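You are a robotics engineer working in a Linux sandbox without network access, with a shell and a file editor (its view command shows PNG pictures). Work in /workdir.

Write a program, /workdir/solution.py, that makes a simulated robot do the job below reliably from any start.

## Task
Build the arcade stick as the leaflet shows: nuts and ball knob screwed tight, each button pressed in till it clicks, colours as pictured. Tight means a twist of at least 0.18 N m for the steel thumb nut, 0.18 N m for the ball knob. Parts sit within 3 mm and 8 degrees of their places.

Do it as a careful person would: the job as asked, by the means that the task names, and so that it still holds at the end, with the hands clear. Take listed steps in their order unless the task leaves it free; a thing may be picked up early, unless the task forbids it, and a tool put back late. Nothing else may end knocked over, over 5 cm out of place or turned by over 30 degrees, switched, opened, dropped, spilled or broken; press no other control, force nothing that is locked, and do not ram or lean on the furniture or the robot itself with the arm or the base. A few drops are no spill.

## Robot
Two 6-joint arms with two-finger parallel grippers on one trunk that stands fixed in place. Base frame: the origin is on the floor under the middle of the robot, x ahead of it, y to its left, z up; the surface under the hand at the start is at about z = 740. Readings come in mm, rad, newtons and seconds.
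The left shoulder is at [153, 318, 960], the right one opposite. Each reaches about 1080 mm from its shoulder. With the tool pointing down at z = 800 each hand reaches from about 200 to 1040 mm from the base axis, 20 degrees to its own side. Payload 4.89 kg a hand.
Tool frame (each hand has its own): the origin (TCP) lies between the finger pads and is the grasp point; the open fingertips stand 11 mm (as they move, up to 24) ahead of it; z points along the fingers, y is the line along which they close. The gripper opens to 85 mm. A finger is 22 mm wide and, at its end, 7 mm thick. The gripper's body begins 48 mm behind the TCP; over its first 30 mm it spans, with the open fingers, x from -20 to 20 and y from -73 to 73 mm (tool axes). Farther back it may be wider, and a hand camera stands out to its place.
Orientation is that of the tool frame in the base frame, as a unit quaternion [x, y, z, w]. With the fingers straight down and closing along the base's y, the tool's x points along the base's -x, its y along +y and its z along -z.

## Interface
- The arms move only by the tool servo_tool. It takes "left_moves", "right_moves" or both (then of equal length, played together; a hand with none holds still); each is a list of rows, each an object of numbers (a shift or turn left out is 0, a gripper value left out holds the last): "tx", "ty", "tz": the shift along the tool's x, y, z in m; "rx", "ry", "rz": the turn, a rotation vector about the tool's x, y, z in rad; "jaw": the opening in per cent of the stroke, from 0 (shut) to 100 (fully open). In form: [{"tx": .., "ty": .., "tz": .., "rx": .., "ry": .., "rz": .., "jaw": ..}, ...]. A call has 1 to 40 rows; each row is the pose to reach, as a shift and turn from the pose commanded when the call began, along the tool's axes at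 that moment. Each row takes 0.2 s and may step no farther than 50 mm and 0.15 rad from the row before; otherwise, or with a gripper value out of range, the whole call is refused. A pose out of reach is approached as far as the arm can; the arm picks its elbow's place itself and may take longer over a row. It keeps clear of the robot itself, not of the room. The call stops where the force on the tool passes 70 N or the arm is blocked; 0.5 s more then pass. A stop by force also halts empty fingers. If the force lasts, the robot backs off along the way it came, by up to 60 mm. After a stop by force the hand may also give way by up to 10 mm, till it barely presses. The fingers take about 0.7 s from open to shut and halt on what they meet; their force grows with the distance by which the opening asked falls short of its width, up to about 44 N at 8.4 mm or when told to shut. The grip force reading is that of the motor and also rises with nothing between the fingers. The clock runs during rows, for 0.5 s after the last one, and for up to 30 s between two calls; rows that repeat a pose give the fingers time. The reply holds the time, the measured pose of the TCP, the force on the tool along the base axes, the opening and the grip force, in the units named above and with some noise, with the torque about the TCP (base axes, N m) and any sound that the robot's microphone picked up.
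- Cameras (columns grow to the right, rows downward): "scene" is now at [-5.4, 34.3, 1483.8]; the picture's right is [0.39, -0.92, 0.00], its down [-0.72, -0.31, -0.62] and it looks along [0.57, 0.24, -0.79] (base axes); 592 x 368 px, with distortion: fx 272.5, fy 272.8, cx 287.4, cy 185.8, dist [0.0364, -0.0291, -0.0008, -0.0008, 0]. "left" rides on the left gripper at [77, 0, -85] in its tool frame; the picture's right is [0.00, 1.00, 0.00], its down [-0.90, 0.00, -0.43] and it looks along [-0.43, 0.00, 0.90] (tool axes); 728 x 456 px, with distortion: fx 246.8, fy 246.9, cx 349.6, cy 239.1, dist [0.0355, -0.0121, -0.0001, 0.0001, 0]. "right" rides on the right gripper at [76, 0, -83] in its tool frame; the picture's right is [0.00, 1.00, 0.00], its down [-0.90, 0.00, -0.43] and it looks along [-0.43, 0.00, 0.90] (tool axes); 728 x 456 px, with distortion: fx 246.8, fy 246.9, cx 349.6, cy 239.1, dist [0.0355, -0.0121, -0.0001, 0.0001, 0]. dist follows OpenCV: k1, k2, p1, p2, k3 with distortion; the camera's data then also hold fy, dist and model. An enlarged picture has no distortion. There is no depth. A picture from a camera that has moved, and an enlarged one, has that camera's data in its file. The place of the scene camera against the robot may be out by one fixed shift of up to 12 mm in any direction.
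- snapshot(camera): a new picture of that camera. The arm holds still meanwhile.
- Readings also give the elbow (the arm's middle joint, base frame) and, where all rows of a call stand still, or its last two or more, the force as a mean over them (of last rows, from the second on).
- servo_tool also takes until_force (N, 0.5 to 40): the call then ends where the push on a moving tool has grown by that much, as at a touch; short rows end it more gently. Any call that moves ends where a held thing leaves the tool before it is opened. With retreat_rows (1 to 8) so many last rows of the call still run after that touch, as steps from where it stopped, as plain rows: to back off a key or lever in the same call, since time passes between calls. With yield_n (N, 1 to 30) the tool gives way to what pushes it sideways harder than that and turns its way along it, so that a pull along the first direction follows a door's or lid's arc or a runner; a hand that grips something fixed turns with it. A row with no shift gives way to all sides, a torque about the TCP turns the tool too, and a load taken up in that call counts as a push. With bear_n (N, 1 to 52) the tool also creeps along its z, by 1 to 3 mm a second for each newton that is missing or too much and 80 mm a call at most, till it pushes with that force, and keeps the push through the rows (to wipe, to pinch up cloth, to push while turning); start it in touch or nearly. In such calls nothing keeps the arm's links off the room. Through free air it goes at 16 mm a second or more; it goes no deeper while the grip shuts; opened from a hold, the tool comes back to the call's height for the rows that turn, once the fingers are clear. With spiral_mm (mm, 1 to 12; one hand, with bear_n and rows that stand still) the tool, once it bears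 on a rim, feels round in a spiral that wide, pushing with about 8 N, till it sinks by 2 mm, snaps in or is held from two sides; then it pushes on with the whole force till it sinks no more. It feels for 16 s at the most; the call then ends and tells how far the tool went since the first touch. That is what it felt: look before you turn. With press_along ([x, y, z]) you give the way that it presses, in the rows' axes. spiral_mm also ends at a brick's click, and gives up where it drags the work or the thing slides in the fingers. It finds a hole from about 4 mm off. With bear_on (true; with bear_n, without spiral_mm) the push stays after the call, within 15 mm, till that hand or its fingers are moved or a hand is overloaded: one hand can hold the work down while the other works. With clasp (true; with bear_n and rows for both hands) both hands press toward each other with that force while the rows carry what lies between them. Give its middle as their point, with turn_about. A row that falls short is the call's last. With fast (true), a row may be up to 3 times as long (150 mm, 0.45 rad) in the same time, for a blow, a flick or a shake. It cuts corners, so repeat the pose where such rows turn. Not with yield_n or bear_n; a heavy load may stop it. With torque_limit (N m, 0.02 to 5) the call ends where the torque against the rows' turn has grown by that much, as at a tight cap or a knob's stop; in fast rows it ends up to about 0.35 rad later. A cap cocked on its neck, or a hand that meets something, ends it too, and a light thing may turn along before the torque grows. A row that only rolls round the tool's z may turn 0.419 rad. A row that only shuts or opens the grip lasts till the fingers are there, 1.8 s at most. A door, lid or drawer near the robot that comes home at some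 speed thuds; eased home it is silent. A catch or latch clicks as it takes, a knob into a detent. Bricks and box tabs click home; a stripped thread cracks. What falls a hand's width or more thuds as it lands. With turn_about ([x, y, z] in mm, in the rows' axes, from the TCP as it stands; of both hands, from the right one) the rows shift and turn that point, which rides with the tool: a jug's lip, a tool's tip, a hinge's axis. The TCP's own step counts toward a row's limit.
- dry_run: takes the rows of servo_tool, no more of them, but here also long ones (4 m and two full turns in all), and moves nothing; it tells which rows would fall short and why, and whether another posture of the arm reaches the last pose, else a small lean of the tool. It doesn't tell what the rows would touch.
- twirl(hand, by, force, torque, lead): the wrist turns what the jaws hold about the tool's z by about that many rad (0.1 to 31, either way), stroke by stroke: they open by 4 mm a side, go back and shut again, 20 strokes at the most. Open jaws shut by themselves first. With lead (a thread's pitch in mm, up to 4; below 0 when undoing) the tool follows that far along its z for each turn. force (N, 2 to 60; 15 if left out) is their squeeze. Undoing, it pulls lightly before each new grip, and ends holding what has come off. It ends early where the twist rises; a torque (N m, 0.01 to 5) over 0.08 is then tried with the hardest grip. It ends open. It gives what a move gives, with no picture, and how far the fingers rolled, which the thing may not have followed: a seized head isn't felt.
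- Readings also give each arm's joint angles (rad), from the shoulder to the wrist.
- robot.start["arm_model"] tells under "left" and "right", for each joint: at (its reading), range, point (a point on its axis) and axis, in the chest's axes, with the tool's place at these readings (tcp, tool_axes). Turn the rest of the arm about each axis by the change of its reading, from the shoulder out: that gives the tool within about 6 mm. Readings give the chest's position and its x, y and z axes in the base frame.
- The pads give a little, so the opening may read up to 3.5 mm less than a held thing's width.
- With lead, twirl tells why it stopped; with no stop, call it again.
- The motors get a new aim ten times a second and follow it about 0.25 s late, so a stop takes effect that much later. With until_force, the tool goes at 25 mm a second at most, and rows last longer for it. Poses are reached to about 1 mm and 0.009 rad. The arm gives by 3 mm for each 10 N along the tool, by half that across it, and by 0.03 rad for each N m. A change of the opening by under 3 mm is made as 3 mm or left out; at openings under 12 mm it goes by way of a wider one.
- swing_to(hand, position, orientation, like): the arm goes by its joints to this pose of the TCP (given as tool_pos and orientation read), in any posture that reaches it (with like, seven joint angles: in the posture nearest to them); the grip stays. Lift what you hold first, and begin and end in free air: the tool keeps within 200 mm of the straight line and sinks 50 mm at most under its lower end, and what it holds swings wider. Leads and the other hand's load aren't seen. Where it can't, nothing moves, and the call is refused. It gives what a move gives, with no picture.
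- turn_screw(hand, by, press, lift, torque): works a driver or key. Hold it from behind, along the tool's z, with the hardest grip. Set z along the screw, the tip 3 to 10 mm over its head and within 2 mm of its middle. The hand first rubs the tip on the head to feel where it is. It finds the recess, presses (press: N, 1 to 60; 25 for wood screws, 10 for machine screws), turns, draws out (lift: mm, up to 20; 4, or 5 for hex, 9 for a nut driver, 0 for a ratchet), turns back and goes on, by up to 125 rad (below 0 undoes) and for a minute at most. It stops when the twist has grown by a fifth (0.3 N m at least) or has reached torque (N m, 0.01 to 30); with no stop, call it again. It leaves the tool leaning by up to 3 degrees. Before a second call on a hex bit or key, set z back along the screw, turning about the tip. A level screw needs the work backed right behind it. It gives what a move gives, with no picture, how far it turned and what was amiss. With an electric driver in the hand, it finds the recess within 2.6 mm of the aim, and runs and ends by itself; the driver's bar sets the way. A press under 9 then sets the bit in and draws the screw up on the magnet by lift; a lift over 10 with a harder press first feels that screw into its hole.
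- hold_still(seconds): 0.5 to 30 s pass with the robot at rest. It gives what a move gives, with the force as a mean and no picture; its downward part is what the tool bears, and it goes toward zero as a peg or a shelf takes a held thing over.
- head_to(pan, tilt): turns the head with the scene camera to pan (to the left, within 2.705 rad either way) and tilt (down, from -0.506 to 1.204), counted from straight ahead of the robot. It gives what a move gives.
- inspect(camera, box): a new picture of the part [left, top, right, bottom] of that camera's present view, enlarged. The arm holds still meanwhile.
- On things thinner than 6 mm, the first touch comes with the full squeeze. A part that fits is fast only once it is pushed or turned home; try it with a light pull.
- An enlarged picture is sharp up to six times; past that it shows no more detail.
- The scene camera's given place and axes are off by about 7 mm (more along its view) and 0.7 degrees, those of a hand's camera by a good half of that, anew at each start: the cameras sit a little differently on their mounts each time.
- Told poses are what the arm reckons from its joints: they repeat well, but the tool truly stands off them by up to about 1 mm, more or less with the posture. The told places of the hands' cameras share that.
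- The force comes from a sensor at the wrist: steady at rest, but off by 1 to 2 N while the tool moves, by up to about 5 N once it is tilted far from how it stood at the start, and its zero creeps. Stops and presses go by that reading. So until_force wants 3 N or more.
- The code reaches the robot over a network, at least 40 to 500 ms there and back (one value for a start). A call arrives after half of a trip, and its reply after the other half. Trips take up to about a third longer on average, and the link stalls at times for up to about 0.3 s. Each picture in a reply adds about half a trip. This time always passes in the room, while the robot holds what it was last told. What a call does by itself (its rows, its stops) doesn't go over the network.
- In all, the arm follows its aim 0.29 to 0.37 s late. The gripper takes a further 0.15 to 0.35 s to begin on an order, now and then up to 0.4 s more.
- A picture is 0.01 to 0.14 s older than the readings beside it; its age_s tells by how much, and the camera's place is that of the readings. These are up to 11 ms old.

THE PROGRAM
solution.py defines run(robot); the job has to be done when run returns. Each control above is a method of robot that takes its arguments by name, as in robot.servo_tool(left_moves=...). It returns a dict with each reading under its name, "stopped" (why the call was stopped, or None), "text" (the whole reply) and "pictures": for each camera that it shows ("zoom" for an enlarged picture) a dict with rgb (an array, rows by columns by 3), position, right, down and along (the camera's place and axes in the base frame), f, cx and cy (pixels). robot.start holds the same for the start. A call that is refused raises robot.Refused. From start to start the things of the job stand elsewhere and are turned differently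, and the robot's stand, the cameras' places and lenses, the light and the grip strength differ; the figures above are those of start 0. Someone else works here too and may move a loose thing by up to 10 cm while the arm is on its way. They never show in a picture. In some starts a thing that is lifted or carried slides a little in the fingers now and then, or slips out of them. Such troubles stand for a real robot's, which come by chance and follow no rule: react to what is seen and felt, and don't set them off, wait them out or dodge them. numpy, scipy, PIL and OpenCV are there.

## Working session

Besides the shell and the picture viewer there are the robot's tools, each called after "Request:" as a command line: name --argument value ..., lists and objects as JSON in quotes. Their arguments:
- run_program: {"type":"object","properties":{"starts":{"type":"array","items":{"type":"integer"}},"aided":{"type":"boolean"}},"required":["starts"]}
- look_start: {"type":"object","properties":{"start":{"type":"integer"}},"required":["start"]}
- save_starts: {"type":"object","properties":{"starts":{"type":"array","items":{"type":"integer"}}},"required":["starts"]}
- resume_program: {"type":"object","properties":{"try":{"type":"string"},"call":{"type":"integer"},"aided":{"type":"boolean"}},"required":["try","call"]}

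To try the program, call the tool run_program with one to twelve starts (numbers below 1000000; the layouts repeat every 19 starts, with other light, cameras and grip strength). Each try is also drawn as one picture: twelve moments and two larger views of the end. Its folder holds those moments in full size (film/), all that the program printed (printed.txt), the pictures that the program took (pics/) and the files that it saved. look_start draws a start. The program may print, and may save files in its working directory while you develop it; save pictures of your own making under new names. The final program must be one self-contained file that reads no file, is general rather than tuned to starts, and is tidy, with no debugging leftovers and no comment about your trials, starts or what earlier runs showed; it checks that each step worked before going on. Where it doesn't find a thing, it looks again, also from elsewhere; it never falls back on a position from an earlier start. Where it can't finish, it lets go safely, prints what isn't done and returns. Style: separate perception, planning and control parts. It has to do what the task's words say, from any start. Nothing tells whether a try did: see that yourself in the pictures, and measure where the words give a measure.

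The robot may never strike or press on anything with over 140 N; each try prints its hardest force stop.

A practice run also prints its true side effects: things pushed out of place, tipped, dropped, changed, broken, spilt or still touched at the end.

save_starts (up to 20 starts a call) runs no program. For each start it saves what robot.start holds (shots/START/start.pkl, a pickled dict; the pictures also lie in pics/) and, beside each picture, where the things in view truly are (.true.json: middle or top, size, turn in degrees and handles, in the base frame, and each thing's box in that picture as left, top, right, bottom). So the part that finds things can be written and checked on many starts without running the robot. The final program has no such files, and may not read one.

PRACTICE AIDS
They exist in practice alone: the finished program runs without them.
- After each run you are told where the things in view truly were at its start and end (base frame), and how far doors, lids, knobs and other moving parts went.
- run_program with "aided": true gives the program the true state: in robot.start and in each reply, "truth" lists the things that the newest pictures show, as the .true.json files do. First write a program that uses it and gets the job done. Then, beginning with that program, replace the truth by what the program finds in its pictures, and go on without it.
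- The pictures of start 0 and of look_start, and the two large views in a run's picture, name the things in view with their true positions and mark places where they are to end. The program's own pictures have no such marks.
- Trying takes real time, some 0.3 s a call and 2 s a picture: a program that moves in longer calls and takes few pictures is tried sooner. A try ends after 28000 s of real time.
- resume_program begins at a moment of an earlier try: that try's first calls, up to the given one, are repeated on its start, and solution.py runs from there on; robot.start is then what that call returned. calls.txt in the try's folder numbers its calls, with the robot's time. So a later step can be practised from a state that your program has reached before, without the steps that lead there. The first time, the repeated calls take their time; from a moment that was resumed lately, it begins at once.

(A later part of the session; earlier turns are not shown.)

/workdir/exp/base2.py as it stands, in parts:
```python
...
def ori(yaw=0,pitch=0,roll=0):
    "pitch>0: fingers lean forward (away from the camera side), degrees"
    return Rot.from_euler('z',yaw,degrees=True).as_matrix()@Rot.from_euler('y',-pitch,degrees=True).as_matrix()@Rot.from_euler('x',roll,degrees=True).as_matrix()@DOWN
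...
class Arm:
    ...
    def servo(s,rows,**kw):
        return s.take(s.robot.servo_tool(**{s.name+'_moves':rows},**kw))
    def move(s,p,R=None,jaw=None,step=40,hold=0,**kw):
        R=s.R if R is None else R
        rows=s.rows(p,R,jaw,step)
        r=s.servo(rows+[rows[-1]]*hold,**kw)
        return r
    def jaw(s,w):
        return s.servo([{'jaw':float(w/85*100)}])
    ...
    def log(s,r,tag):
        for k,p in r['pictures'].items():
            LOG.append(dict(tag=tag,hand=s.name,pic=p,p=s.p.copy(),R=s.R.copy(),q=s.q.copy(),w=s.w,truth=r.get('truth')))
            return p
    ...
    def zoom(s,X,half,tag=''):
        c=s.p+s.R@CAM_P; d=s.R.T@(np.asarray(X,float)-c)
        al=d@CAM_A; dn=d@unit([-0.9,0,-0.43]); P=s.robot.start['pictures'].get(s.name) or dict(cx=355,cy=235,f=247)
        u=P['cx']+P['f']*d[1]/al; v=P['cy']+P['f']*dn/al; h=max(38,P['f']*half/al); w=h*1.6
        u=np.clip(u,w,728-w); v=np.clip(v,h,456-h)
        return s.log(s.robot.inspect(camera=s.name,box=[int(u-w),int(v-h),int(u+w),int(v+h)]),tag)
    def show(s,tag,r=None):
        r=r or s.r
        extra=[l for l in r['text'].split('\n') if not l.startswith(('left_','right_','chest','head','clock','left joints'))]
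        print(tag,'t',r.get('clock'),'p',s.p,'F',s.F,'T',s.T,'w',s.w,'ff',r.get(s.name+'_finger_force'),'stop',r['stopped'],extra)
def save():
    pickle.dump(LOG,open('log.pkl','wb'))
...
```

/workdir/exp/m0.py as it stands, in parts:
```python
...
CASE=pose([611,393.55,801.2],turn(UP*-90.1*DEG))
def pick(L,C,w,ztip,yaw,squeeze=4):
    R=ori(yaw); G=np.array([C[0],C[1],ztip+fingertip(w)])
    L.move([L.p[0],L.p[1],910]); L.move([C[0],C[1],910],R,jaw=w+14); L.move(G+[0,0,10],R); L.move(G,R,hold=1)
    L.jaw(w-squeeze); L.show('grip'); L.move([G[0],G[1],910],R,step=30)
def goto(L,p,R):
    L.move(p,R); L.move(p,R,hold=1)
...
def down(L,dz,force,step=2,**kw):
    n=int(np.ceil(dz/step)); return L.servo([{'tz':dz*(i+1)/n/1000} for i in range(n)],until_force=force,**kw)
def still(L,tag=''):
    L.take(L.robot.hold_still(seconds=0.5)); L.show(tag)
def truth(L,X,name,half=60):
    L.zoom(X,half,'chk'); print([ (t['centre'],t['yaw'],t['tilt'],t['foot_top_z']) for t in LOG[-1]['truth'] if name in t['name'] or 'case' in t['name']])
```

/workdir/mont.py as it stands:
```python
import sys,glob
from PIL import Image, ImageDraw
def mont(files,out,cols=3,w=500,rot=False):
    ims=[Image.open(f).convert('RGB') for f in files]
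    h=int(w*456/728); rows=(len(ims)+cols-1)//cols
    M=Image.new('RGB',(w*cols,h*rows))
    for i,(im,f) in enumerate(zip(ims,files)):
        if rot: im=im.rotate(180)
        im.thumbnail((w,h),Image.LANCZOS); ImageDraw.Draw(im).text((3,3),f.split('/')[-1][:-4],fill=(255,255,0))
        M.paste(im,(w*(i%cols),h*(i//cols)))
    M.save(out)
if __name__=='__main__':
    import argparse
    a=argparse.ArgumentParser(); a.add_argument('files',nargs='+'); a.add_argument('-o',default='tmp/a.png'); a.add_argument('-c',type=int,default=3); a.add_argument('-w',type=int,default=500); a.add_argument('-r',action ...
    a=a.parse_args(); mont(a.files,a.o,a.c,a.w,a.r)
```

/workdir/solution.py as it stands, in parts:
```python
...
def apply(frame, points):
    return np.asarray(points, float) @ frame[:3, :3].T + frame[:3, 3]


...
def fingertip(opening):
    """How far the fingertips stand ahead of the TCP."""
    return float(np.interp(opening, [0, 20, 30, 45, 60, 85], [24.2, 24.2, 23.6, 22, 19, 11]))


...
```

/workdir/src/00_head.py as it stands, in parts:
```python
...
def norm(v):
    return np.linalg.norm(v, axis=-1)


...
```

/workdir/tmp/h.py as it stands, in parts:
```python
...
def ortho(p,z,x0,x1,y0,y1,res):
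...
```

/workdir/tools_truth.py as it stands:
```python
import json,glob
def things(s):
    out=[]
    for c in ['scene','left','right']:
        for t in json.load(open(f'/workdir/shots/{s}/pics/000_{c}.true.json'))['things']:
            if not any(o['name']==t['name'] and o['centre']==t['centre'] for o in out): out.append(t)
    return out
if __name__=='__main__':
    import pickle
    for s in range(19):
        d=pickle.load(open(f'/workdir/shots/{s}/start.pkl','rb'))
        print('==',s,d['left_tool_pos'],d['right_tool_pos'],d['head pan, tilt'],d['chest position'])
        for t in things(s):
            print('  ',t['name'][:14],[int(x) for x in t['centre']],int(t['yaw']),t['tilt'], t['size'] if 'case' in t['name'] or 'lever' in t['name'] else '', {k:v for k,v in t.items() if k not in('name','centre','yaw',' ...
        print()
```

```bash
cd /workdir; D=$(ls -d runs/*|tail -1); cat $D/printed.txt | head -20; python3 mont.py $D/pics/*zoom.png -r
```

```text
grip t 14.2 p [752.8 715.3 798. ] F [0.  0.9 2.2] T [-0.02  0.01  0.  ] w 54.0 ff 22.5 stop None []
inhand [-0.75  0.79 45.69] [ 0.01 -0.01 -1.  ] 0.513438696232356
lever down t 27.4 p [605.3 485.5 822.3] F [ 0.2  0.9 -1.5] T [ 0.02  0.01 -0.01] w 54.0 ff 22.3 stop stopped in row 12 (left hand): the force on the tool changed by as much as was asked; the commanded pose now lies on the row's line, as far along as the tool got ["stopped in row 12 (left hand): the force on the tool changed by as much as was asked; the commanded pose now lies on the row's line, as far along as the tool got"]
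 t 28.7 p [605.7 485.5 822.3] F [-0.9  3.   0. ] T [-0.01  0.02 -0.08] w 54.0 ff 22.6 stop None []
[([611.0, 394.0, 785.0], -90.0, 0, [752.0, 818.0]), ([606.0, 486.0, 810.0], -90.0, 0, [774.0, 846.0])]
grip t 41.2 p [583.4 772.5 781. ] F [-0.2  0.4  0.3] T [-0.06 -0.02  0.02] w 25.6 ff 18.1 stop None []
inhand [ 0.6  -0.09 29.85] [-0.01  0.01 -1.  ] 0.5481897238672215
nut down t 53.8 p [561.3 485.9 841.2] F [0.1 0.3 0.3] T [-0.02 -0.02  0.02] w 25.2 ff 16.1 stop stopped in row 12 (left hand): the force on the tool changed by as much as was asked; the commanded pose now lies on the row's line, as far along as the tool got ["stopped in row 12 (left hand): the force on the tool changed by as much as was asked; the commanded pose now lies on the row's line, as far along as the tool got"]
 t 55.1 p [561.3 485.9 841.2] F [-0.1  0.1  0.5] T [-0.02 -0.03  0.05] w 25.2 ff 17.6 stop None []
nut foot 811.3497968008074
twirl t 73.7 p [559.3 486.2 840.9] F [ 0.  -0.1  0.2] T [ 0.    0.01 -0.01] w 38.0 ff 0.0 stop None ['fingers rolled: 3.002', 'strokes: 3']
[-0.4   0.28  0.    2.11  2.39  1.57 -1.31]
[([611.0, 394.0, 785.0], -90.0, 0, [752.0, 818.0]), ([480.0, 533.0, 752.0], -56.0, 55, [735.0, 770.0]), ([560.0, 486.0, 819.0], 84.0, 0, [811.0, 826.0])]
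twirl t 116.0 p [559.7 485.7 839.4] F [ 0.3  0.1 -0.2] T [-0.04  0.06  0.01] w 38.0 ff 0.1 stop None ['fingers rolled: 10.001', 'strokes: 4']
[-0.4   0.28  0.    2.12  2.41  1.57 -1.89]
[([611.0, 394.0, 785.0], -90.0, 0, [752.0, 818.0]), ([480.0, 533.0, 752.0], -56.0, 54, [735.0, 770.0]), ([560.0, 486.0, 817.0], -130.0, 0, [810.0, 825.0])]
twirl t 181.8 p [560.4 485.6 836.9] F [-0.1  0.3 -0.1] T [-0.06  0.    0.02] w 38.0 ff 0.0 stop None ['fingers rolled: 16.406', 'strokes: 6']
[-0.41  0.29  0.    2.11  2.39  1.56 -2.59]
[([611.0, 394.0, 785.0], -90.0, 0, [752.0, 818.0]), ([480.0, 533.0, 752.0], -56.0, 53, [735.0, 769.0]), ([560.0, 486.0, 815.0], 10.0, 0, [807.0, 822.0])]
twirl t 231.5 p [559.9 486.2 836. ] F [ 0.   0.1 -0.2] T [-0.03  0.01  0.  ] w 38.4 ff 0.1 stop the twist at the wrist rose to the torque asked for ['fingers rolled: 8.43', 'strokes: 5', 'stopped: the twist at the wrist rose to the torque asked for']
```

View /workdir/tmp/a.png

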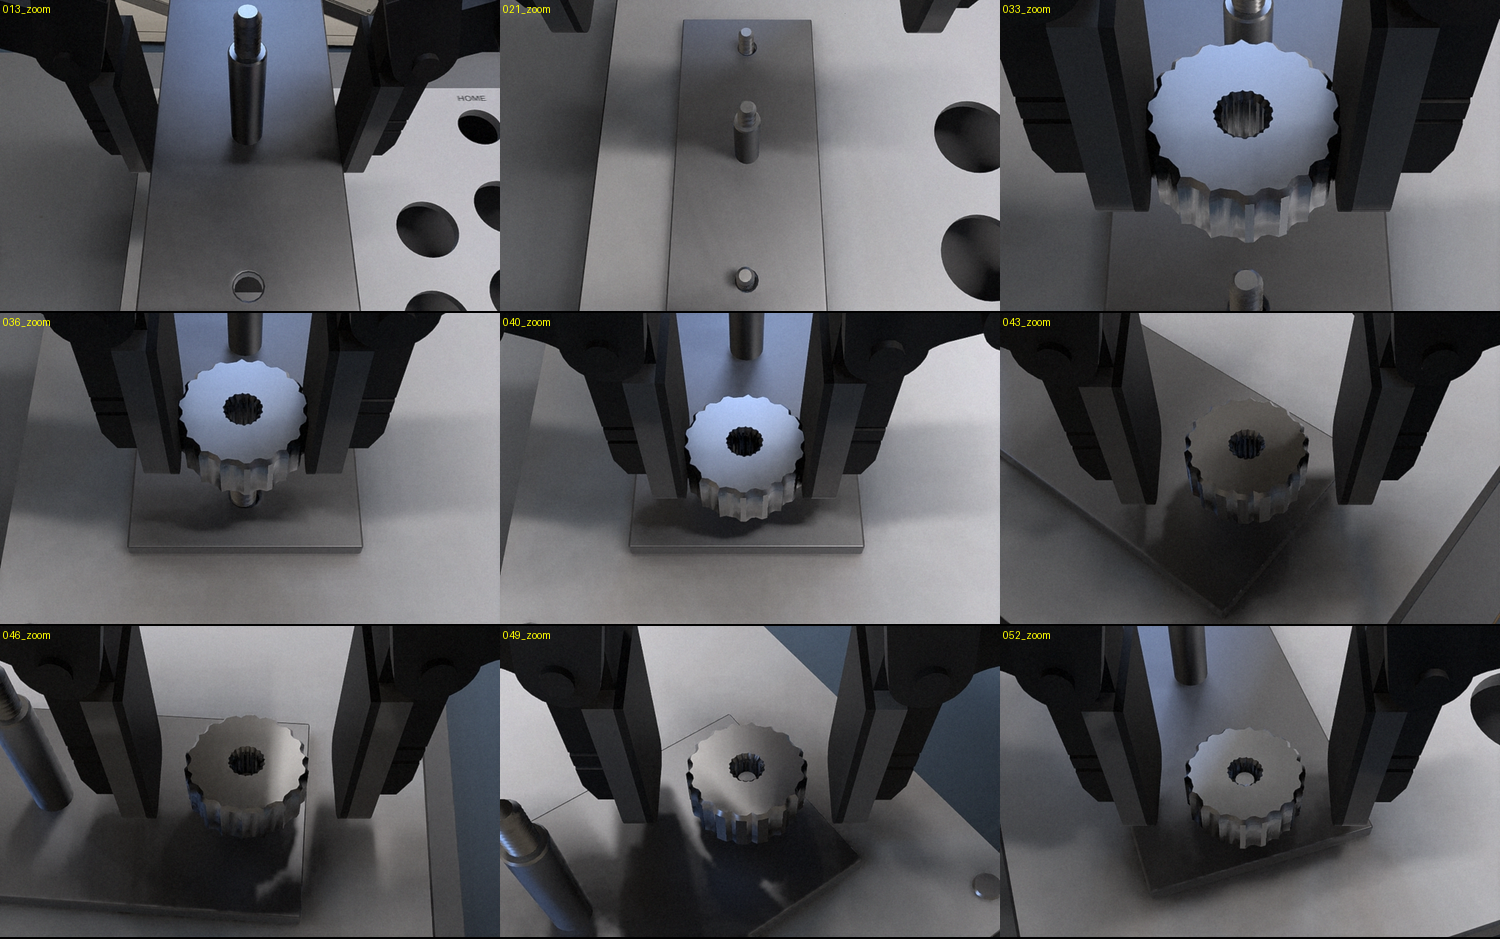

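```bash
cd /workdir
python3 - <<'E'
s=open('exp/base2.py').read()
s=s.replace("'stop',r['stopped'],extra)","'stop',str(r['stopped'])[:40],[e for e in extra if not e.startswith('stopped in')])")
open('exp/base2.py','w').write(s)
E
cat > exp/m2.py <<'E'
def roll(L,a,step=0.41,**kw):
    n=int(np.ceil(abs(a)/step)); return L.servo([{'rz':a*(i+1)/n} for i in range(n)],**kw)
def strokes(L,S,w,n,name):
    for i in range(n):
        L.jaw(w+8); q=L.q[6]; roll(L,q-2.4 if False else -(2.4-q)); 
        L.move([S[0],S[1],L.p[2]-(0.75 if i else 0.3)]); L.jaw(w-3); q=L.q[6]
        roll(L,4.8,torque_limit=0.15); L.show('stroke %.2f'%(q-L.q[6]))
        if L.r['stopped']: break
    L.jaw(w+8); roll(L,-1.5); L.jaw(w-4)
    for i in range(10):
        L.servo([{'rz':0.05}]*3); print('  slow q %.3f'%L.q[6],L.T,L.F,L.r['text'].count('sound'))
        if abs(L.T[2])>0.45: break
    L.jaw(w+10); truth(L,S+[0,0,15],name,40)
def run(robot):
    L=Arm(robot,'left'); Rr=Arm(robot,'right')
    Rr.move([400,-500,1100])
    pick(L,[753.4,715.7],54,777.5,94)
    S=apply(CASE,[-92,-5,0]); R=ori(-0.1); zt=801.2+fingertip(54)
    goto(L,[S[0],S[1],900],R); goto(L,[S[0],S[1],zt+34],R); down(L,33,8,3); L.jaw(66); L.move([S[0],S[1],920])
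    pick(L,[583.2,772.6],26,758,0)
    S=apply(CASE,[-92,-5-46,0]); R=ori(0)
    goto(L,[S[0],S[1],880],R); goto(L,[S[0],S[1],852],R); down(L,13,4,1); L.show('nut down')
    roll(L,1.5); L.show('roll'); print(L.q)
    strokes(L,S,26,9,'nut'); L.move([S[0],S[1],920]); L.move(L.p,ori(0))
    pick(L,[633.3,803.6],14.5,758,0); S=apply(CASE,[-92,-5,0]); R=ori(-90+170)
    goto(L,[S[0],S[1],910],R); goto(L,[S[0],S[1],846+42+3],R); down(L,40,4,2); L.show('sleeve down'); L.jaw(26); L.move([S[0],S[1],920]); truth(L,S+[0,0,15],'sleeve',40)
    pick(L,[621.2,668.8],40,761.5,0); R=ori(0)
    goto(L,[S[0],S[1],910],R); goto(L,[S[0],S[1],846+20+3],R); down(L,42,4,2); L.show('washer down'); L.jaw(48); L.move([S[0],S[1],920]); truth(L,S+[0,0,15],'washer',40)
    pick(L,[498.2,728.8],35,759,0)
    goto(L,[S[0],S[1],910],R); goto(L,[S[0],S[1],846+30+3],R); down(L,14,4,1); L.show('ball down'); L.zoom(S+[0,0,45],40)
    roll(L,1.5); L.show('roll')
    strokes(L,S,35,9,'ball'); L.move([S[0],S[1],930]); L.move(L.p,ori(0))
    for C,w,uv,off,name in (([586.2,179.8,752],27,[37,66],0,'white'),([519.3,103.8,752],33,[119,10],1.2,'green')):
        pick(L,C,w,C[2]+16.5,0); S=apply(CASE,uv+[0]); R=ori(90); h=16.5+fingertip(w)
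        goto(L,[S[0]+off,S[1],900],R); goto(L,[S[0]+off,S[1],801.2+h+3],R); down(L,19,5,2); L.show('button down'); still(L); print('foot',L.p[2]-h-801.2)
        L.jaw(w+6); L.move([S[0],S[1],880]); truth(L,S,name,40); L.jaw(0); goto(L,[S[0],S[1],801.2+24.2+24],R)
        down(L,16,4,1); L.show('touch')
        for i in range(16):
            L.servo([{'tz':0.001}]*2); L.show(' press')
            if L.F[2]>48: break
        L.move([S[0],S[1],880]); L.jaw(60); truth(L,S,name,40)
    save()
E
cat src/00*.py src/10*.py src/20*.py exp/base2.py exp/m0.py exp/m2.py > solution.py
```

```text
(no output)
```

Request:
run_program --starts '[2]' --aided true

```text
start 2: the program ran to its end; ended at 473 s after 257 calls; force stops 0; side effects: none; picture: runs/009_start2/film.png
truly, at the start (base frame, mm): arcade stick case middle [611.0, 394.0, 785.0], turned -90.0 degrees; lever unit middle [753.0, 716.0, 788.0], turned 4.0 degrees; shaft sleeve middle [633.0, 804.0, 755.0], turned 82.0 degrees; dust washer middle [621.0, 669.0, 765.0], turned -90.0 degrees; steel thumb nut middle [480.0, 533.0, 752.0], turned -57.0 degrees; steel thumb nut middle [583.0, 773.0, 759.0], turned -99.0 degrees; ball knob middle [498.0, 729.0, 768.0], turned 37.0 degrees; blue arcade button middle [594.0, 69.0, 766.0], turned 165.0 degrees; red arcade button middle [451.0, 319.0, 754.0], turned -10.0 degrees; yellow arcade button middle [740.0, -40.0, 754.0], turned 6.0 degrees; green arcade button middle [519.0, 104.0, 766.0], turned -119.0 degrees; green arcade button middle [731.0, 516.0, 766.0], turned -159.0 degrees; yellow arcade button middle [468.0, 121.0, 754.0], turned -17.0 degrees; red arcade button middle [528.0, 213.0, 766.0], turned -88.0 degrees;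 blue arcade button middle [474.0, -17.0, 754.0], turned 129.0 degrees; small white button middle [586.0, 180.0, 766.0], turned -95.0 degrees
truly, at the end (base frame, mm): arcade stick case middle [611.0, 394.0, 785.0], turned -90.0 degrees; lever unit middle [606.0, 486.0, 810.0], turned -90.0 degrees; shaft sleeve middle [606.0, 486.0, 821.0], turned 157.0 degrees; dust washer middle [606.0, 485.0, 807.0], turned -90.0 degrees; steel thumb nut middle [480.0, 533.0, 752.0], turned -56.0 degrees; steel thumb nut middle [560.0, 486.0, 813.0], turned -105.0 degrees; ball knob middle [606.0, 486.0, 852.0], turned 24.0 degrees; blue arcade button middle [594.0, 69.0, 766.0], turned 165.0 degrees; red arcade button middle [451.0, 319.0, 754.0], turned -10.0 degrees; yellow arcade button middle [740.0, -40.0, 754.0], turned 6.0 degrees; green arcade button middle [621.0, 275.0, 798.0], turned -26.0 degrees; green arcade button middle [731.0, 516.0, 766.0], turned -159.0 degrees; yellow arcade button middle [468.0, 121.0, 754.0], turned -17.0 degrees; red arcade button middle [528.0, 213.0, 766.0], turned -88.0 degrees; blue arcade button middle [474.0, -17.0, 754.0], turned 129.0 degrees; small white button middle [677.0, 357.0, 797.0], turned -10.0 degrees
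0, [782.0, 811.0])]
grip t 425.6 p [519.3 103.4 791.7] F [-0.1  0.4  0.5] T [-0.08  0.01  0.03] w 32.8 ff 20.8 stop None []
button down t 436.8 p [622.2 274.5 840.1] F [-0.1  0.2  0.4] T [-0.05  0.    0.02] w 32.8 ff 20.6 stop stopped in row 5 (left hand): the force  []
 t 438.1 p [622.2 274.4 840.1] F [-0.1  0.1  0. ] T [-0.05  0.01  0.02] w 32.8 ff 20.6 stop None []
foot -0.8799999999999955
[([611.0, 394.0, 785.0], -90.0, 0, [752.0, 818.0]), ([621.0, 277.0, 810.0], -24.0, 13, [791.0, 829.0]), ([731.0, 516.0, 766.0], -159.0, 0, [752.0, 781.0])]
touch t 447.4 p [621.4 275.2 850.3] F [0.3 0.1 1.7] T [-0.04  0.03  0.  ] w 0.0 ff 36.8 stop stopped in row 3 (left hand): the force  []
 press t 448.8 p [620.5 274.5 850.4] F [-0.1  1.   2.7] T [-0.06 -0.01  0.  ] w 0.0 ff 38.0 stop None []
 press t 450.1 p [621.  274.4 850.1] F [-0.3  2.7  4.5] T [0.   0.02 0.01] w 0.0 ff 36.7 stop None []
 press t 451.7 p [620.9 274.5 849.7] F [-0.3  0.7  7.1] T [-0.09  0.04  0.  ] w 0.0 ff 37.0 stop None []
 press t 453.0 p [621.  274.3 849.4] F [-0.7  0.4  7.1] T [-0.08  0.02  0.  ] w 0.0 ff 36.8 stop None []
 press t 454.4 p [620.9 273.8 848.7] F [-0.7  0.5  9.2] T [-0.09  0.04  0.02] w 0.0 ff 36.6 stop None []
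 press t 455.8 p [620.7 273.9 844.2] F [0.  0.2 0.2] T [-0.05  0.03  0.03] w 0.0 ff 37.8 stop None []
 press t 457.1 p [620.8 274.  843.2] F [0.1 0.3 0.2] T [-0.06  0.03  0.03] w 0.0 ff 37.7 stop None []
 press t 458.5 p [620.7 273.9 842.1] F [-0.1  0.5  0.2] T [-0.1   0.    0.02] w 0.0 ff 37.8 stop None []
 press t 459.9 p [620.9 274.  841.3] F [0.1 0.3 0.3] T [-0.07  0.03  0.02] w 0.0 ff 38.0 stop None []
 press t 461.2 p [620.7 274.  840.1] F [0.  0.4 0.1] T [-0.07  0.02  0.03] w 0.0 ff 37.6 stop None []
 press t 462.6 p [620.8 274.1 839.2] F [-0.2  0.3  0.2] T [-0.07 -0.01  0.03] w 0.0 ff 37.5 stop None []
 press t 464.0 p [620.7 273.8 838.1] F [0.  0.5 0.3] T [-0.09  0.01  0.03] w 0.0 ff 37.6 stop None []
 press t 465.4 p [620.6 273.9 837.1] F [-0.1  0.2  0. ] T [-0.04  0.    0.03] w 0.0 ff 37.5 stop None []
 press t 466.7 p [620.7 274.1 836.4] F [0.  0.2 0.2] T [-0.04  0.    0.03] w 0.0 ff 37.6 stop None []
 press t 468.1 p [620.8 274.1 836.3] F [0.  0.2 2.7] T [-0.03  0.    0.03] w 0.0 ff 37.0 stop None []
 press t 469.5 p [620.9 274.1 836.3] F [-0.4  0.3  5. ] T [-0.02  0.02  0.03] w 0.0 ff 36.6 stop None []
[([611.0, 394.0, 785.0], -90.0, 0, [752.0, 818.0]), ([621.0, 275.0, 798.0], -26.0, 0, [783.0, 812.0]), ([731.0, 516.0, 766.0], -159.0, 0, [752.0, 781.0])]
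```

```bash
cd /workdir; D=$(ls -d runs/*|tail -1); cat $D/printed.txt | sed 's/stop None \[\]//; s/([[]611.0, 394.0, 785.0], -90.0, 0, [[]752.0, 818.0]), /case ok /' | head -110; python3 mont.py $D/pics/*zoom.png -r
```

```text
grip t 14.2 p [752.9 714.8 797.7] F [-0.1  0.1  1.1] T [-0.08  0.05  0.02] w 54.0 ff 22.3 
grip t 36.8 p [583.4 772.6 781.8] F [-0.3 -0.1  0.5] T [-0.04 -0.02  0.01] w 25.6 ff 22.0 
nut down t 48.2 p [560.4 486.2 842. ] F [-0.1  0.3  1. ] T [-0.05  0.    0.01] w 25.6 ff 21.1 stop stopped in row 12 (left hand): the force []
roll t 50.0 p [560.  485.8 841.8] F [-3.4 -0.9  0.8] T [-0.11 -0.02  0.04] w 25.6 ff 21.6 
[-0.4   0.28  0.    2.1   2.38  1.57 -1.9 ]
stroke 4.80 t 62.3 p [559.9 486.1 841.3] F [ 1.5  4.9 -0.2] T [0.07 0.01 0.02] w 25.2 ff 17.4 
stroke 4.80 t 73.5 p [559.7 485.9 840. ] F [-0.1 -0.2  0.3] T [ 0.04 -0.01  0.03] w 25.2 ff 16.4 
stroke 4.80 t 84.9 p [560.  486.2 839.8] F [-1.2  3.5  0.6] T [-0.07 -0.04  0.03] w 25.2 ff 16.2 
stroke 4.80 t 96.0 p [560.  486.2 838.8] F [ 0.  -0.2  0.4] T [ 0.05 -0.07  0.03] w 25.2 ff 15.9 
stroke 4.80 t 107.4 p [559.9 486.1 838.2] F [0.  0.1 0.2] T [ 0.   -0.02  0.04] w 25.2 ff 16.9 
stroke 4.80 t 118.6 p [560.  486.1 837.3] F [-1.5  2.7  0. ] T [-0.06 -0.01  0.03] w 25.2 ff 16.0 
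stroke 4.80 t 129.6 p [560.  486.2 836.6] F [-0.5  0.1  0. ] T [-0.06 -0.09  0.04] w 25.2 ff 16.9 
stroke 3.35 t 140.5 p [560.1 485.6 836.2] F [0.2 0.3 0.3] T [-0.01  0.01 -0.07] w 25.2 ff 17.0 stop stopped in row 10 (left hand): the torqu []
  slow q 0.515 [0.02 0.05 0.13] [0.1 0.2 0. ] 0
  slow q 0.463 [0.03 0.05 0.11] [ 0.1  0.2 -0.2] 0
  slow q 0.414 [0.02 0.14 0.1 ] [0.6 0.2 0.2] 0
  slow q 0.367 [-0.08 -0.05  0.08] [0.3 0.  0. ] 0
  slow q 0.312 [-0.05  0.07  0.05] [0.6 0.3 0.1] 0
  slow q 0.265 [-0.08  0.01  0.06] [-0.1  0.4  0.4] 0
  slow q 0.209 [-0.04 -0.03  0.01] [-0.2 -0.3  0.4] 0
  slow q 0.162 [-0.03  0.03  0.04] [-0.2 -0.1  0.2] 0
  slow q 0.115 [-0.1  -0.02  0.11] [ 0.   0.1 -0.2] 0
  slow q 0.066 [0.1  0.07 0.15] [ 0.2 -0.1  0.3] 0
[case ok ([480.0, 533.0, 752.0], -56.0, 54, [735.0, 769.0]), ([560.0, 486.0, 813.0], -106.0, 0, [806.0, 821.0])]
grip t 175.7 p [632.9 803.5 782.3] F [ 0.1 -0.2  0.5] T [0.01 0.03 0.03] w 14.8 ff 26.1 
sleeve down t 189.4 p [606.4 486.3 851.1] F [0.3 0.3 0.3] T [-0.07  0.06  0.02] w 14.8 ff 25.8 
[case ok ([606.0, 486.0, 821.0], 157.0, 0, [806.0, 835.0])]
grip t 202.0 p [621.4 668.9 784.2] F [ 0.2 -0.1  0.5] T [0.   0.02 0.01] w 40.0 ff 17.9 
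washer down t 215.3 p [606.9 485.4 828.6] F [0.1 0.2 0.8] T [-0.04 -0.02  0.03] w 40.0 ff 18.3 stop stopped in row 21 (left hand): the force []
[case ok ([606.0, 486.0, 807.0], -90.0, 0, [806.0, 809.0])]
grip t 226.9 p [498.4 728.9 782.4] F [-0.1 -0.1  0.5] T [-0.02  0.    0.02] w 34.4 ff 17.2 
ball down t 237.8 p [606.6 486.3 871.8] F [0.  0.1 0.3] T [-0.05  0.    0.03] w 34.4 ff 17.5 stop stopped in row 9 (left hand): the force  []
roll t 239.9 p [606.2 485.9 871.6] F [-0.2  0.2  0.4] T [-0.06  0.06  0.05] w 34.4 ff 17.5 
stroke 4.80 t 251.3 p [605.9 486.4 871.2] F [0.3 0.2 0. ] T [-0.01 -0.03  0.05] w 34.4 ff 16.1 
stroke 4.79 t 263.4 p [606.3 486.7 870.6] F [ 0.2  6.2 -0.1] T [0.   0.   0.05] w 34.8 ff 17.2 
stroke 4.80 t 275.4 p [606.3 486.9 869.5] F [1.8 5.2 0.3] T [0.07 0.1  0.06] w 34.4 ff 16.9 
stroke 4.80 t 287.0 p [606.  486.5 868.8] F [-1.2  2.7  0. ] T [-0.04  0.07  0.04] w 34.0 ff 18.2 
stroke 4.79 t 298.6 p [605.7 485.7 867.9] F [-0.1  0.6 -0.1] T [-0.04  0.06  0.05] w 33.6 ff 16.7 
stroke 4.80 t 310.8 p [606.1 486.1 867.2] F [-2.4  2.7  0.1] T [-0.06 -0.04  0.03] w 34.0 ff 17.7 
stroke 4.80 t 321.8 p [606.1 486.3 866.6] F [-0.8  2.8 -0.2] T [-0.06  0.03  0.05] w 34.4 ff 16.3 
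stroke 3.14 t 332.2 p [606.5 486.  866.4] F [0.2 0.2 0.6] T [-0.02  0.03 -0.01] w 33.6 ff 20.5 stop stopped in row 10 (left hand): the torqu []
  slow q 0.784 [0.   0.11 0.3 ] [ 0.6 -0.1  0. ] 0
  slow q 0.738 [-0.02  0.05  0.26] [0.5 0.6 0.1] 0
  slow q 0.684 [-0.04  0.06  0.27] [-0.2  0.2  0.3] 0
  slow q 0.635 [-0.09 -0.01  0.26] [ 0.1  0.3 -0.4] 0
  slow q 0.585 [-0.09  0.06  0.2 ] [0.1 0.5 0.4] 0
  slow q 0.536 [-0.01  0.06  0.17] [0.6 0.3 0.1] 0
  slow q 0.485 [0.   0.07 0.14] [0.6 0.3 0.3] 0
  slow q 0.433 [-0.09 -0.01  0.09] [ 0.6  0.  -0.1] 0
  slow q 0.382 [-0.06  0.    0.1 ] [0.4 0.5 0.1] 0
  slow q 0.330 [0.07 0.09 0.13] [ 0.5  0.  -0.1] 0
[case ok ([606.0, 486.0, 852.0], 24.0, 0, [835.0, 868.0])]
grip t 366.8 p [586.  179.8 792.5] F [0.4 0.2 0. ] T [-0.04  0.06  0.03] w 27.2 ff 18.6 
button down t 377.9 p [676.6 356.7 839.2] F [ 0.2  0.2 -0.1] T [-0.05  0.02  0.02] w 27.2 ff 18.2 stop stopped in row 6 (left hand): the force  []
 t 379.1 p [676.6 356.8 839.4] F [0.1 0.4 0. ] T [-0.07  0.03  0.02] w 27.2 ff 17.6 
foot -2.080000000000041
[case ok ([677.0, 357.0, 798.0], -10.0, 0, [783.0, 812.0])]
touch t 390.6 p [677.3 356.2 836.2] F [0.3 0.1 1.3] T [-0.04  0.05  0.02] w 0.0 ff 36.4 stop stopped in row 16 (left hand): the force []
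 press t 392.0 p [677.4 356.1 836.1] F [0.1 0.  3.1] T [-0.01  0.02  0.02] w 0.0 ff 36.6 
 press t 393.4 p [677.5 356.1 836.1] F [-0.4  0.   5.3] T [-0.01  0.03  0.03] w 0.0 ff 37.1 
 press t 394.7 p [677.4 355.9 836.1] F [0.9 0.8 7. ] T [-0.01  0.03  0.02] w 0.0 ff 36.9 
 press t 396.1 p [677.4 356.2 836. ] F [-0.4 -1.3  9.5] T [-0.06  0.02  0.03] w 0.0 ff 37.0 
 press t 397.4 p [677.5 356.2 836. ] F [ 0.   0.9 11.6] T [-0.01  0.02  0.02] w 0.0 ff 36.9 
 press t 398.8 p [677.8 356.1 835.9] F [-2.4  0.1 14.2] T [-0.02  0.08  0.03] w 0.0 ff 36.8 
 press t 400.1 p [677.6 356.3 835.9] F [ 0.  -0.4 15.9] T [-0.07  0.04  0.03] w 0.0 ff 36.8 
 press t 401.5 p [677.7 356.2 835.9] F [-1.5  0.7 18.3] T [0.01 0.08 0.03] w 0.0 ff 36.9 
 press t 402.8 p [677.6 356.3 835.8] F [-1.  -0.7 20.4] T [-0.05  0.05  0.03] w 0.0 ff 36.7 
 press t 404.2 p [677.7 356.2 835.8] F [-2.8  0.8 22.7] T [0.   0.09 0.03] w 0.0 ff 36.3 
 press t 405.6 p [677.7 356.3 835.8] F [-2.  -0.7 24.7] T [-0.04  0.08  0.03] w 0.0 ff 37.1 
 press t 406.9 p [677.8 356.2 835.7] F [-3.9  0.9 27.1] T [0.01 0.14 0.04] w 0.0 ff 37.2 
 press t 408.3 p [677.7 356.3 835.7] F [-3.3 -1.2 29.1] T [-0.01  0.09  0.02] w 0.0 ff 37.4 
 press t 409.7 p [677.7 356.  835.6] F [-5.   0.9 31.3] T [0.01 0.14 0.04] w 0.0 ff 37.1 
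 press t 411.1 p [677.4 356.3 834.9] F [-5.3 -1.  32. ] T [-0.02  0.18  0.04] w 0.0 ff 37.2 stop None ['heard: snap']
 press t 412.4 p [677.5 356.3 834.9] F [-8.1  0.  34.3] T [0.   0.28 0.03] w 0.0 ff 36.5 
[case ok ([677.0, 357.0, 797.0], -10.0, 0, [782.0, 811.0])]
grip t 425.6 p [519.3 103.4 791.7] F [-0.1  0.4  0.5] T [-0.08  0.01  0.03] w 32.8 ff 20.8 
button down t 436.8 p [622.2 274.5 840.1] F [-0.1  0.2  0.4] T [-0.05  0.    0.02] w 32.8 ff 20.6 stop stopped in row 5 (left hand): the force  []
 t 438.1 p [622.2 274.4 840.1] F [-0.1  0.1  0. ] T [-0.05  0.01  0.02] w 32.8 ff 20.6 
foot -0.8799999999999955
[case ok ([621.0, 277.0, 810.0], -24.0, 13, [791.0, 829.0]), ([731.0, 516.0, 766.0], -159.0, 0, [752.0, 781.0])]
touch t 447.4 p [621.4 275.2 850.3] F [0.3 0.1 1.7] T [-0.04  0.03  0.  ] w 0.0 ff 36.8 stop stopped in row 3 (left hand): the force  []
 press t 448.8 p [620.5 274.5 850.4] F [-0.1  1.   2.7] T [-0.06 -0.01  0.  ] w 0.0 ff 38.0 
 press t 450.1 p [621.  274.4 850.1] F [-0.3  2.7  4.5] T [0.   0.02 0.01] w 0.0 ff 36.7 
 press t 451.7 p [620.9 274.5 849.7] F [-0.3  0.7  7.1] T [-0.09  0.04  0.  ] w 0.0 ff 37.0 
 press t 453.0 p [621.  274.3 849.4] F [-0.7  0.4  7.1] T [-0.08  0.02  0.  ] w 0.0 ff 36.8 
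 press t 454.4 p [620.9 273.8 848.7] F [-0.7  0.5  9.2] T [-0.09  0.04  0.02] w 0.0 ff 36.6 
 press t 455.8 p [620.7 273.9 844.2] F [0.  0.2 0.2] T [-0.05  0.03  0.03] w 0.0 ff 37.8 
 press t 457.1 p [620.8 274.  843.2] F [0.1 0.3 0.2] T [-0.06  0.03  0.03] w 0.0 ff 37.7 
 press t 458.5 p [620.7 273.9 842.1] F [-0.1  0.5  0.2] T [-0.1   0.    0.02] w 0.0 ff 37.8 
 press t 459.9 p [620.9 274.  841.3] F [0.1 0.3 0.3] T [-0.07  0.03  0.02] w 0.0 ff 38.0 
 press t 461.2 p [620.7 274.  840.1] F [0.  0.4 0.1] T [-0.07  0.02  0.03] w 0.0 ff 37.6 
 press t 462.6 p [620.8 274.1 839.2] F [-0.2  0.3  0.2] T [-0.07 -0.01  0.03] w 0.0 ff 37.5 
 press t 464.0 p [620.7 273.8 838.1] F [0.  0.5 0.3] T [-0.09  0.01  0.03] w 0.0 ff 37.6 
 press t 465.4 p [620.6 273.9 837.1] F [-0.1  0.2  0. ] T [-0.04  0.    0.03] w 0.0 ff 37.5 
 press t 466.7 p [620.7 274.1 836.4] F [0.  0.2 0.2] T [-0.04  0.    0.03] w 0.0 ff 37.6 
 press t 468.1 p [620.8 274.1 836.3] F [0.  0.2 2.7] T [-0.03  0.    0.03] w 0.0 ff 37.0 
 press t 469.5 p [620.9 274.1 836.3] F [-0.4  0.3  5. ] T [-0.02  0.02  0.03] w 0.0 ff 36.6 
[case ok ([621.0, 275.0, 798.0], -26.0, 0, [783.0, 812.0]), ([731.0, 516.0, 766.0], -159.0, 0, [752.0, 781.0])]
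```

View /workdir/tmp/a.png

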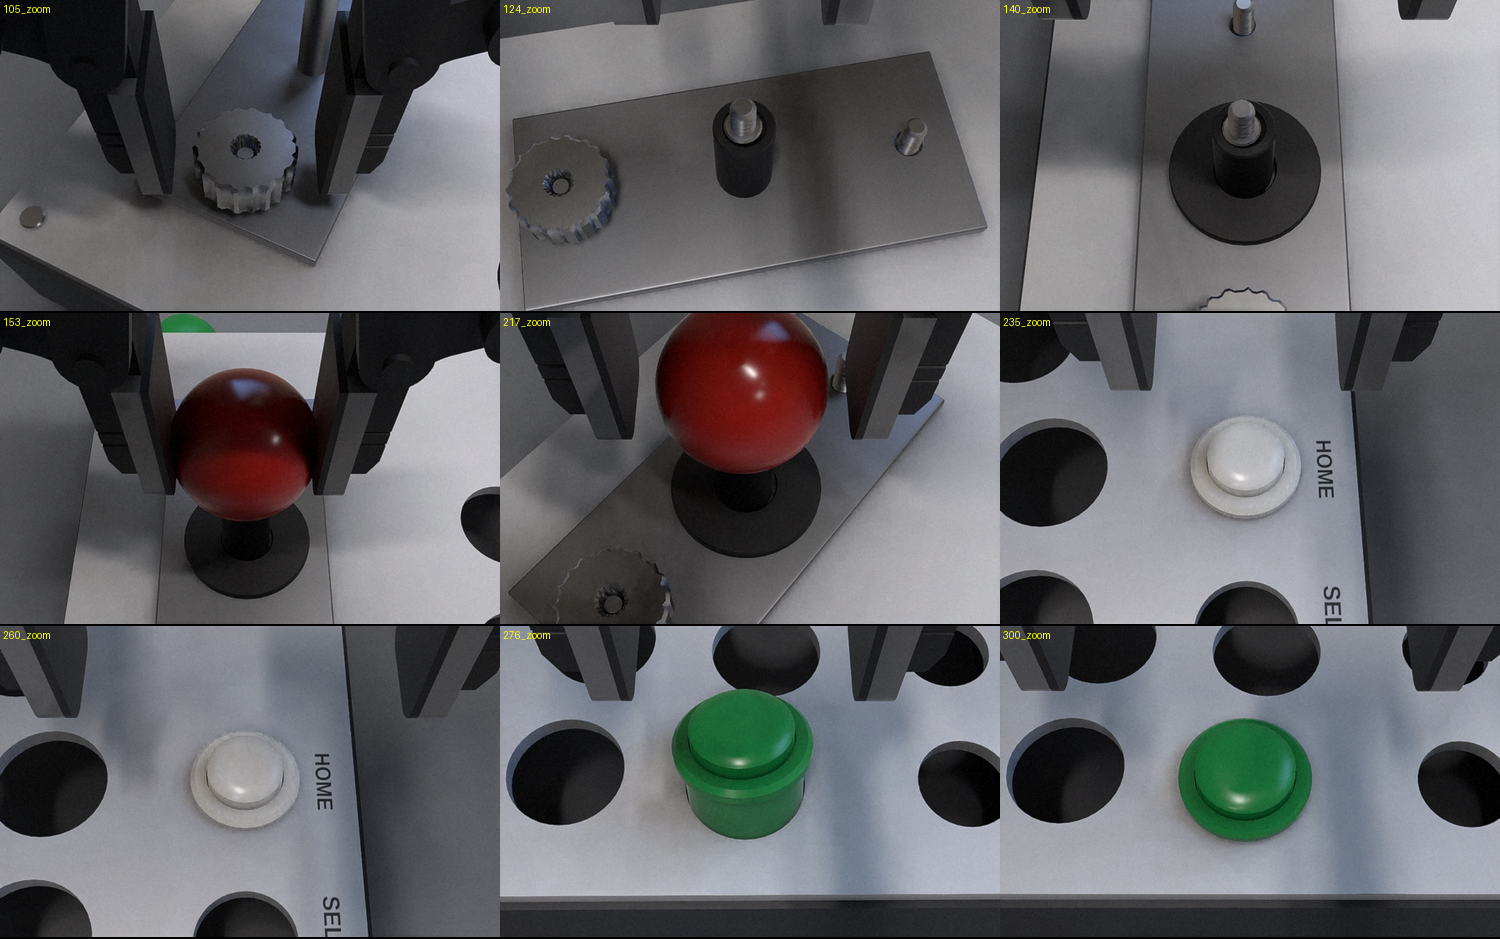

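```bash
cd /workdir; df -h . | tail -1
cat > tmp/r.py <<'E'
import pickle,numpy as np,cv2,sys
sys.path.insert(0,'.'); sys.path.insert(0,'tmp')
from tools_truth import things
from h import ortho
outs=[]
for s in range(19):
    d=pickle.load(open(f'shots/{s}/start.pkl','rb')); w=[t for t in things(s) if 'washer' in t['name']][0]['centre']; bx,by=w[0]+20,w[1]-275
    im=ortho(d['pictures']['scene'],740,bx-420,bx+480,by-680,by+680,3.7)
    im=(255*(im/255.)**.7).astype('u1')
    for x in (-390,-145,145,160,365): im[int((480-x)/3.7),::3]=(255,0,0)
    for y in (-590,-395,-210,210,395,568): im[::3,int((680-y)/3.7)]=(255,0,0)
    cv2.putText(im,str(s),(3,14),0,.5,(255,255,0)); outs.append(im[:240,:364])
outs.append(outs[0]*0)
cv2.imwrite('tmp/a.png',np.vstack([np.hstack(outs[i:i+4]) for i in range(0,20,4)])[...,::-1])
# leaflet top corners by triangulation in start 2
L=pickle.load(open('runs/006_start2/log.pkl','rb'))
L4=pickle.load(open('runs/004_start0/log.pkl','rb'))
for i in (5,8):
    e=L4[i]; z=e['R'][:,2]; W=e['p']-242*z; B=np.array([60,420,960.]); r=W-B; phi=np.arctan2(r[1],r[0])+np.arcsin(134/np.hypot(*r[:2])); E=np.array([np.cos(phi),np.sin(phi),0]); n=np.cross([0,0,1],E)
    a=np.cross(z,n); a/=np.linalg.norm(a); W1=W-100*a
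    print(e['q'],phi,'W',W.round(),'W1',W1.round(),'forearm end',(W1+127*n).round(),n.round(2))
E
python3 tmp/r.py; python3 mont.py runs/006_start2/pics/074_left.png runs/006_start2/pics/071_left.png -c 2 -w 728 -o tmp/b.png
```

```text
/dev/vda        252G  1.7G   80G   3% /
[-1.03  0.6   0.    1.4   1.81  0.99 -1.92] 1.0340257658768153 W [ 530.  949. 1127.] W1 [ 480.  864. 1146.] forearm end [ 371.  929. 1146.] [-0.86  0.51  0.  ]
[-0.89  0.76  0.    1.1   1.56  1.03 -2.11] 0.8882908828433141 W [ 646.  929. 1127.] W1 [ 586.  854. 1156.] forearm end [ 487.  934. 1156.] [-0.78  0.63  0.  ]
```

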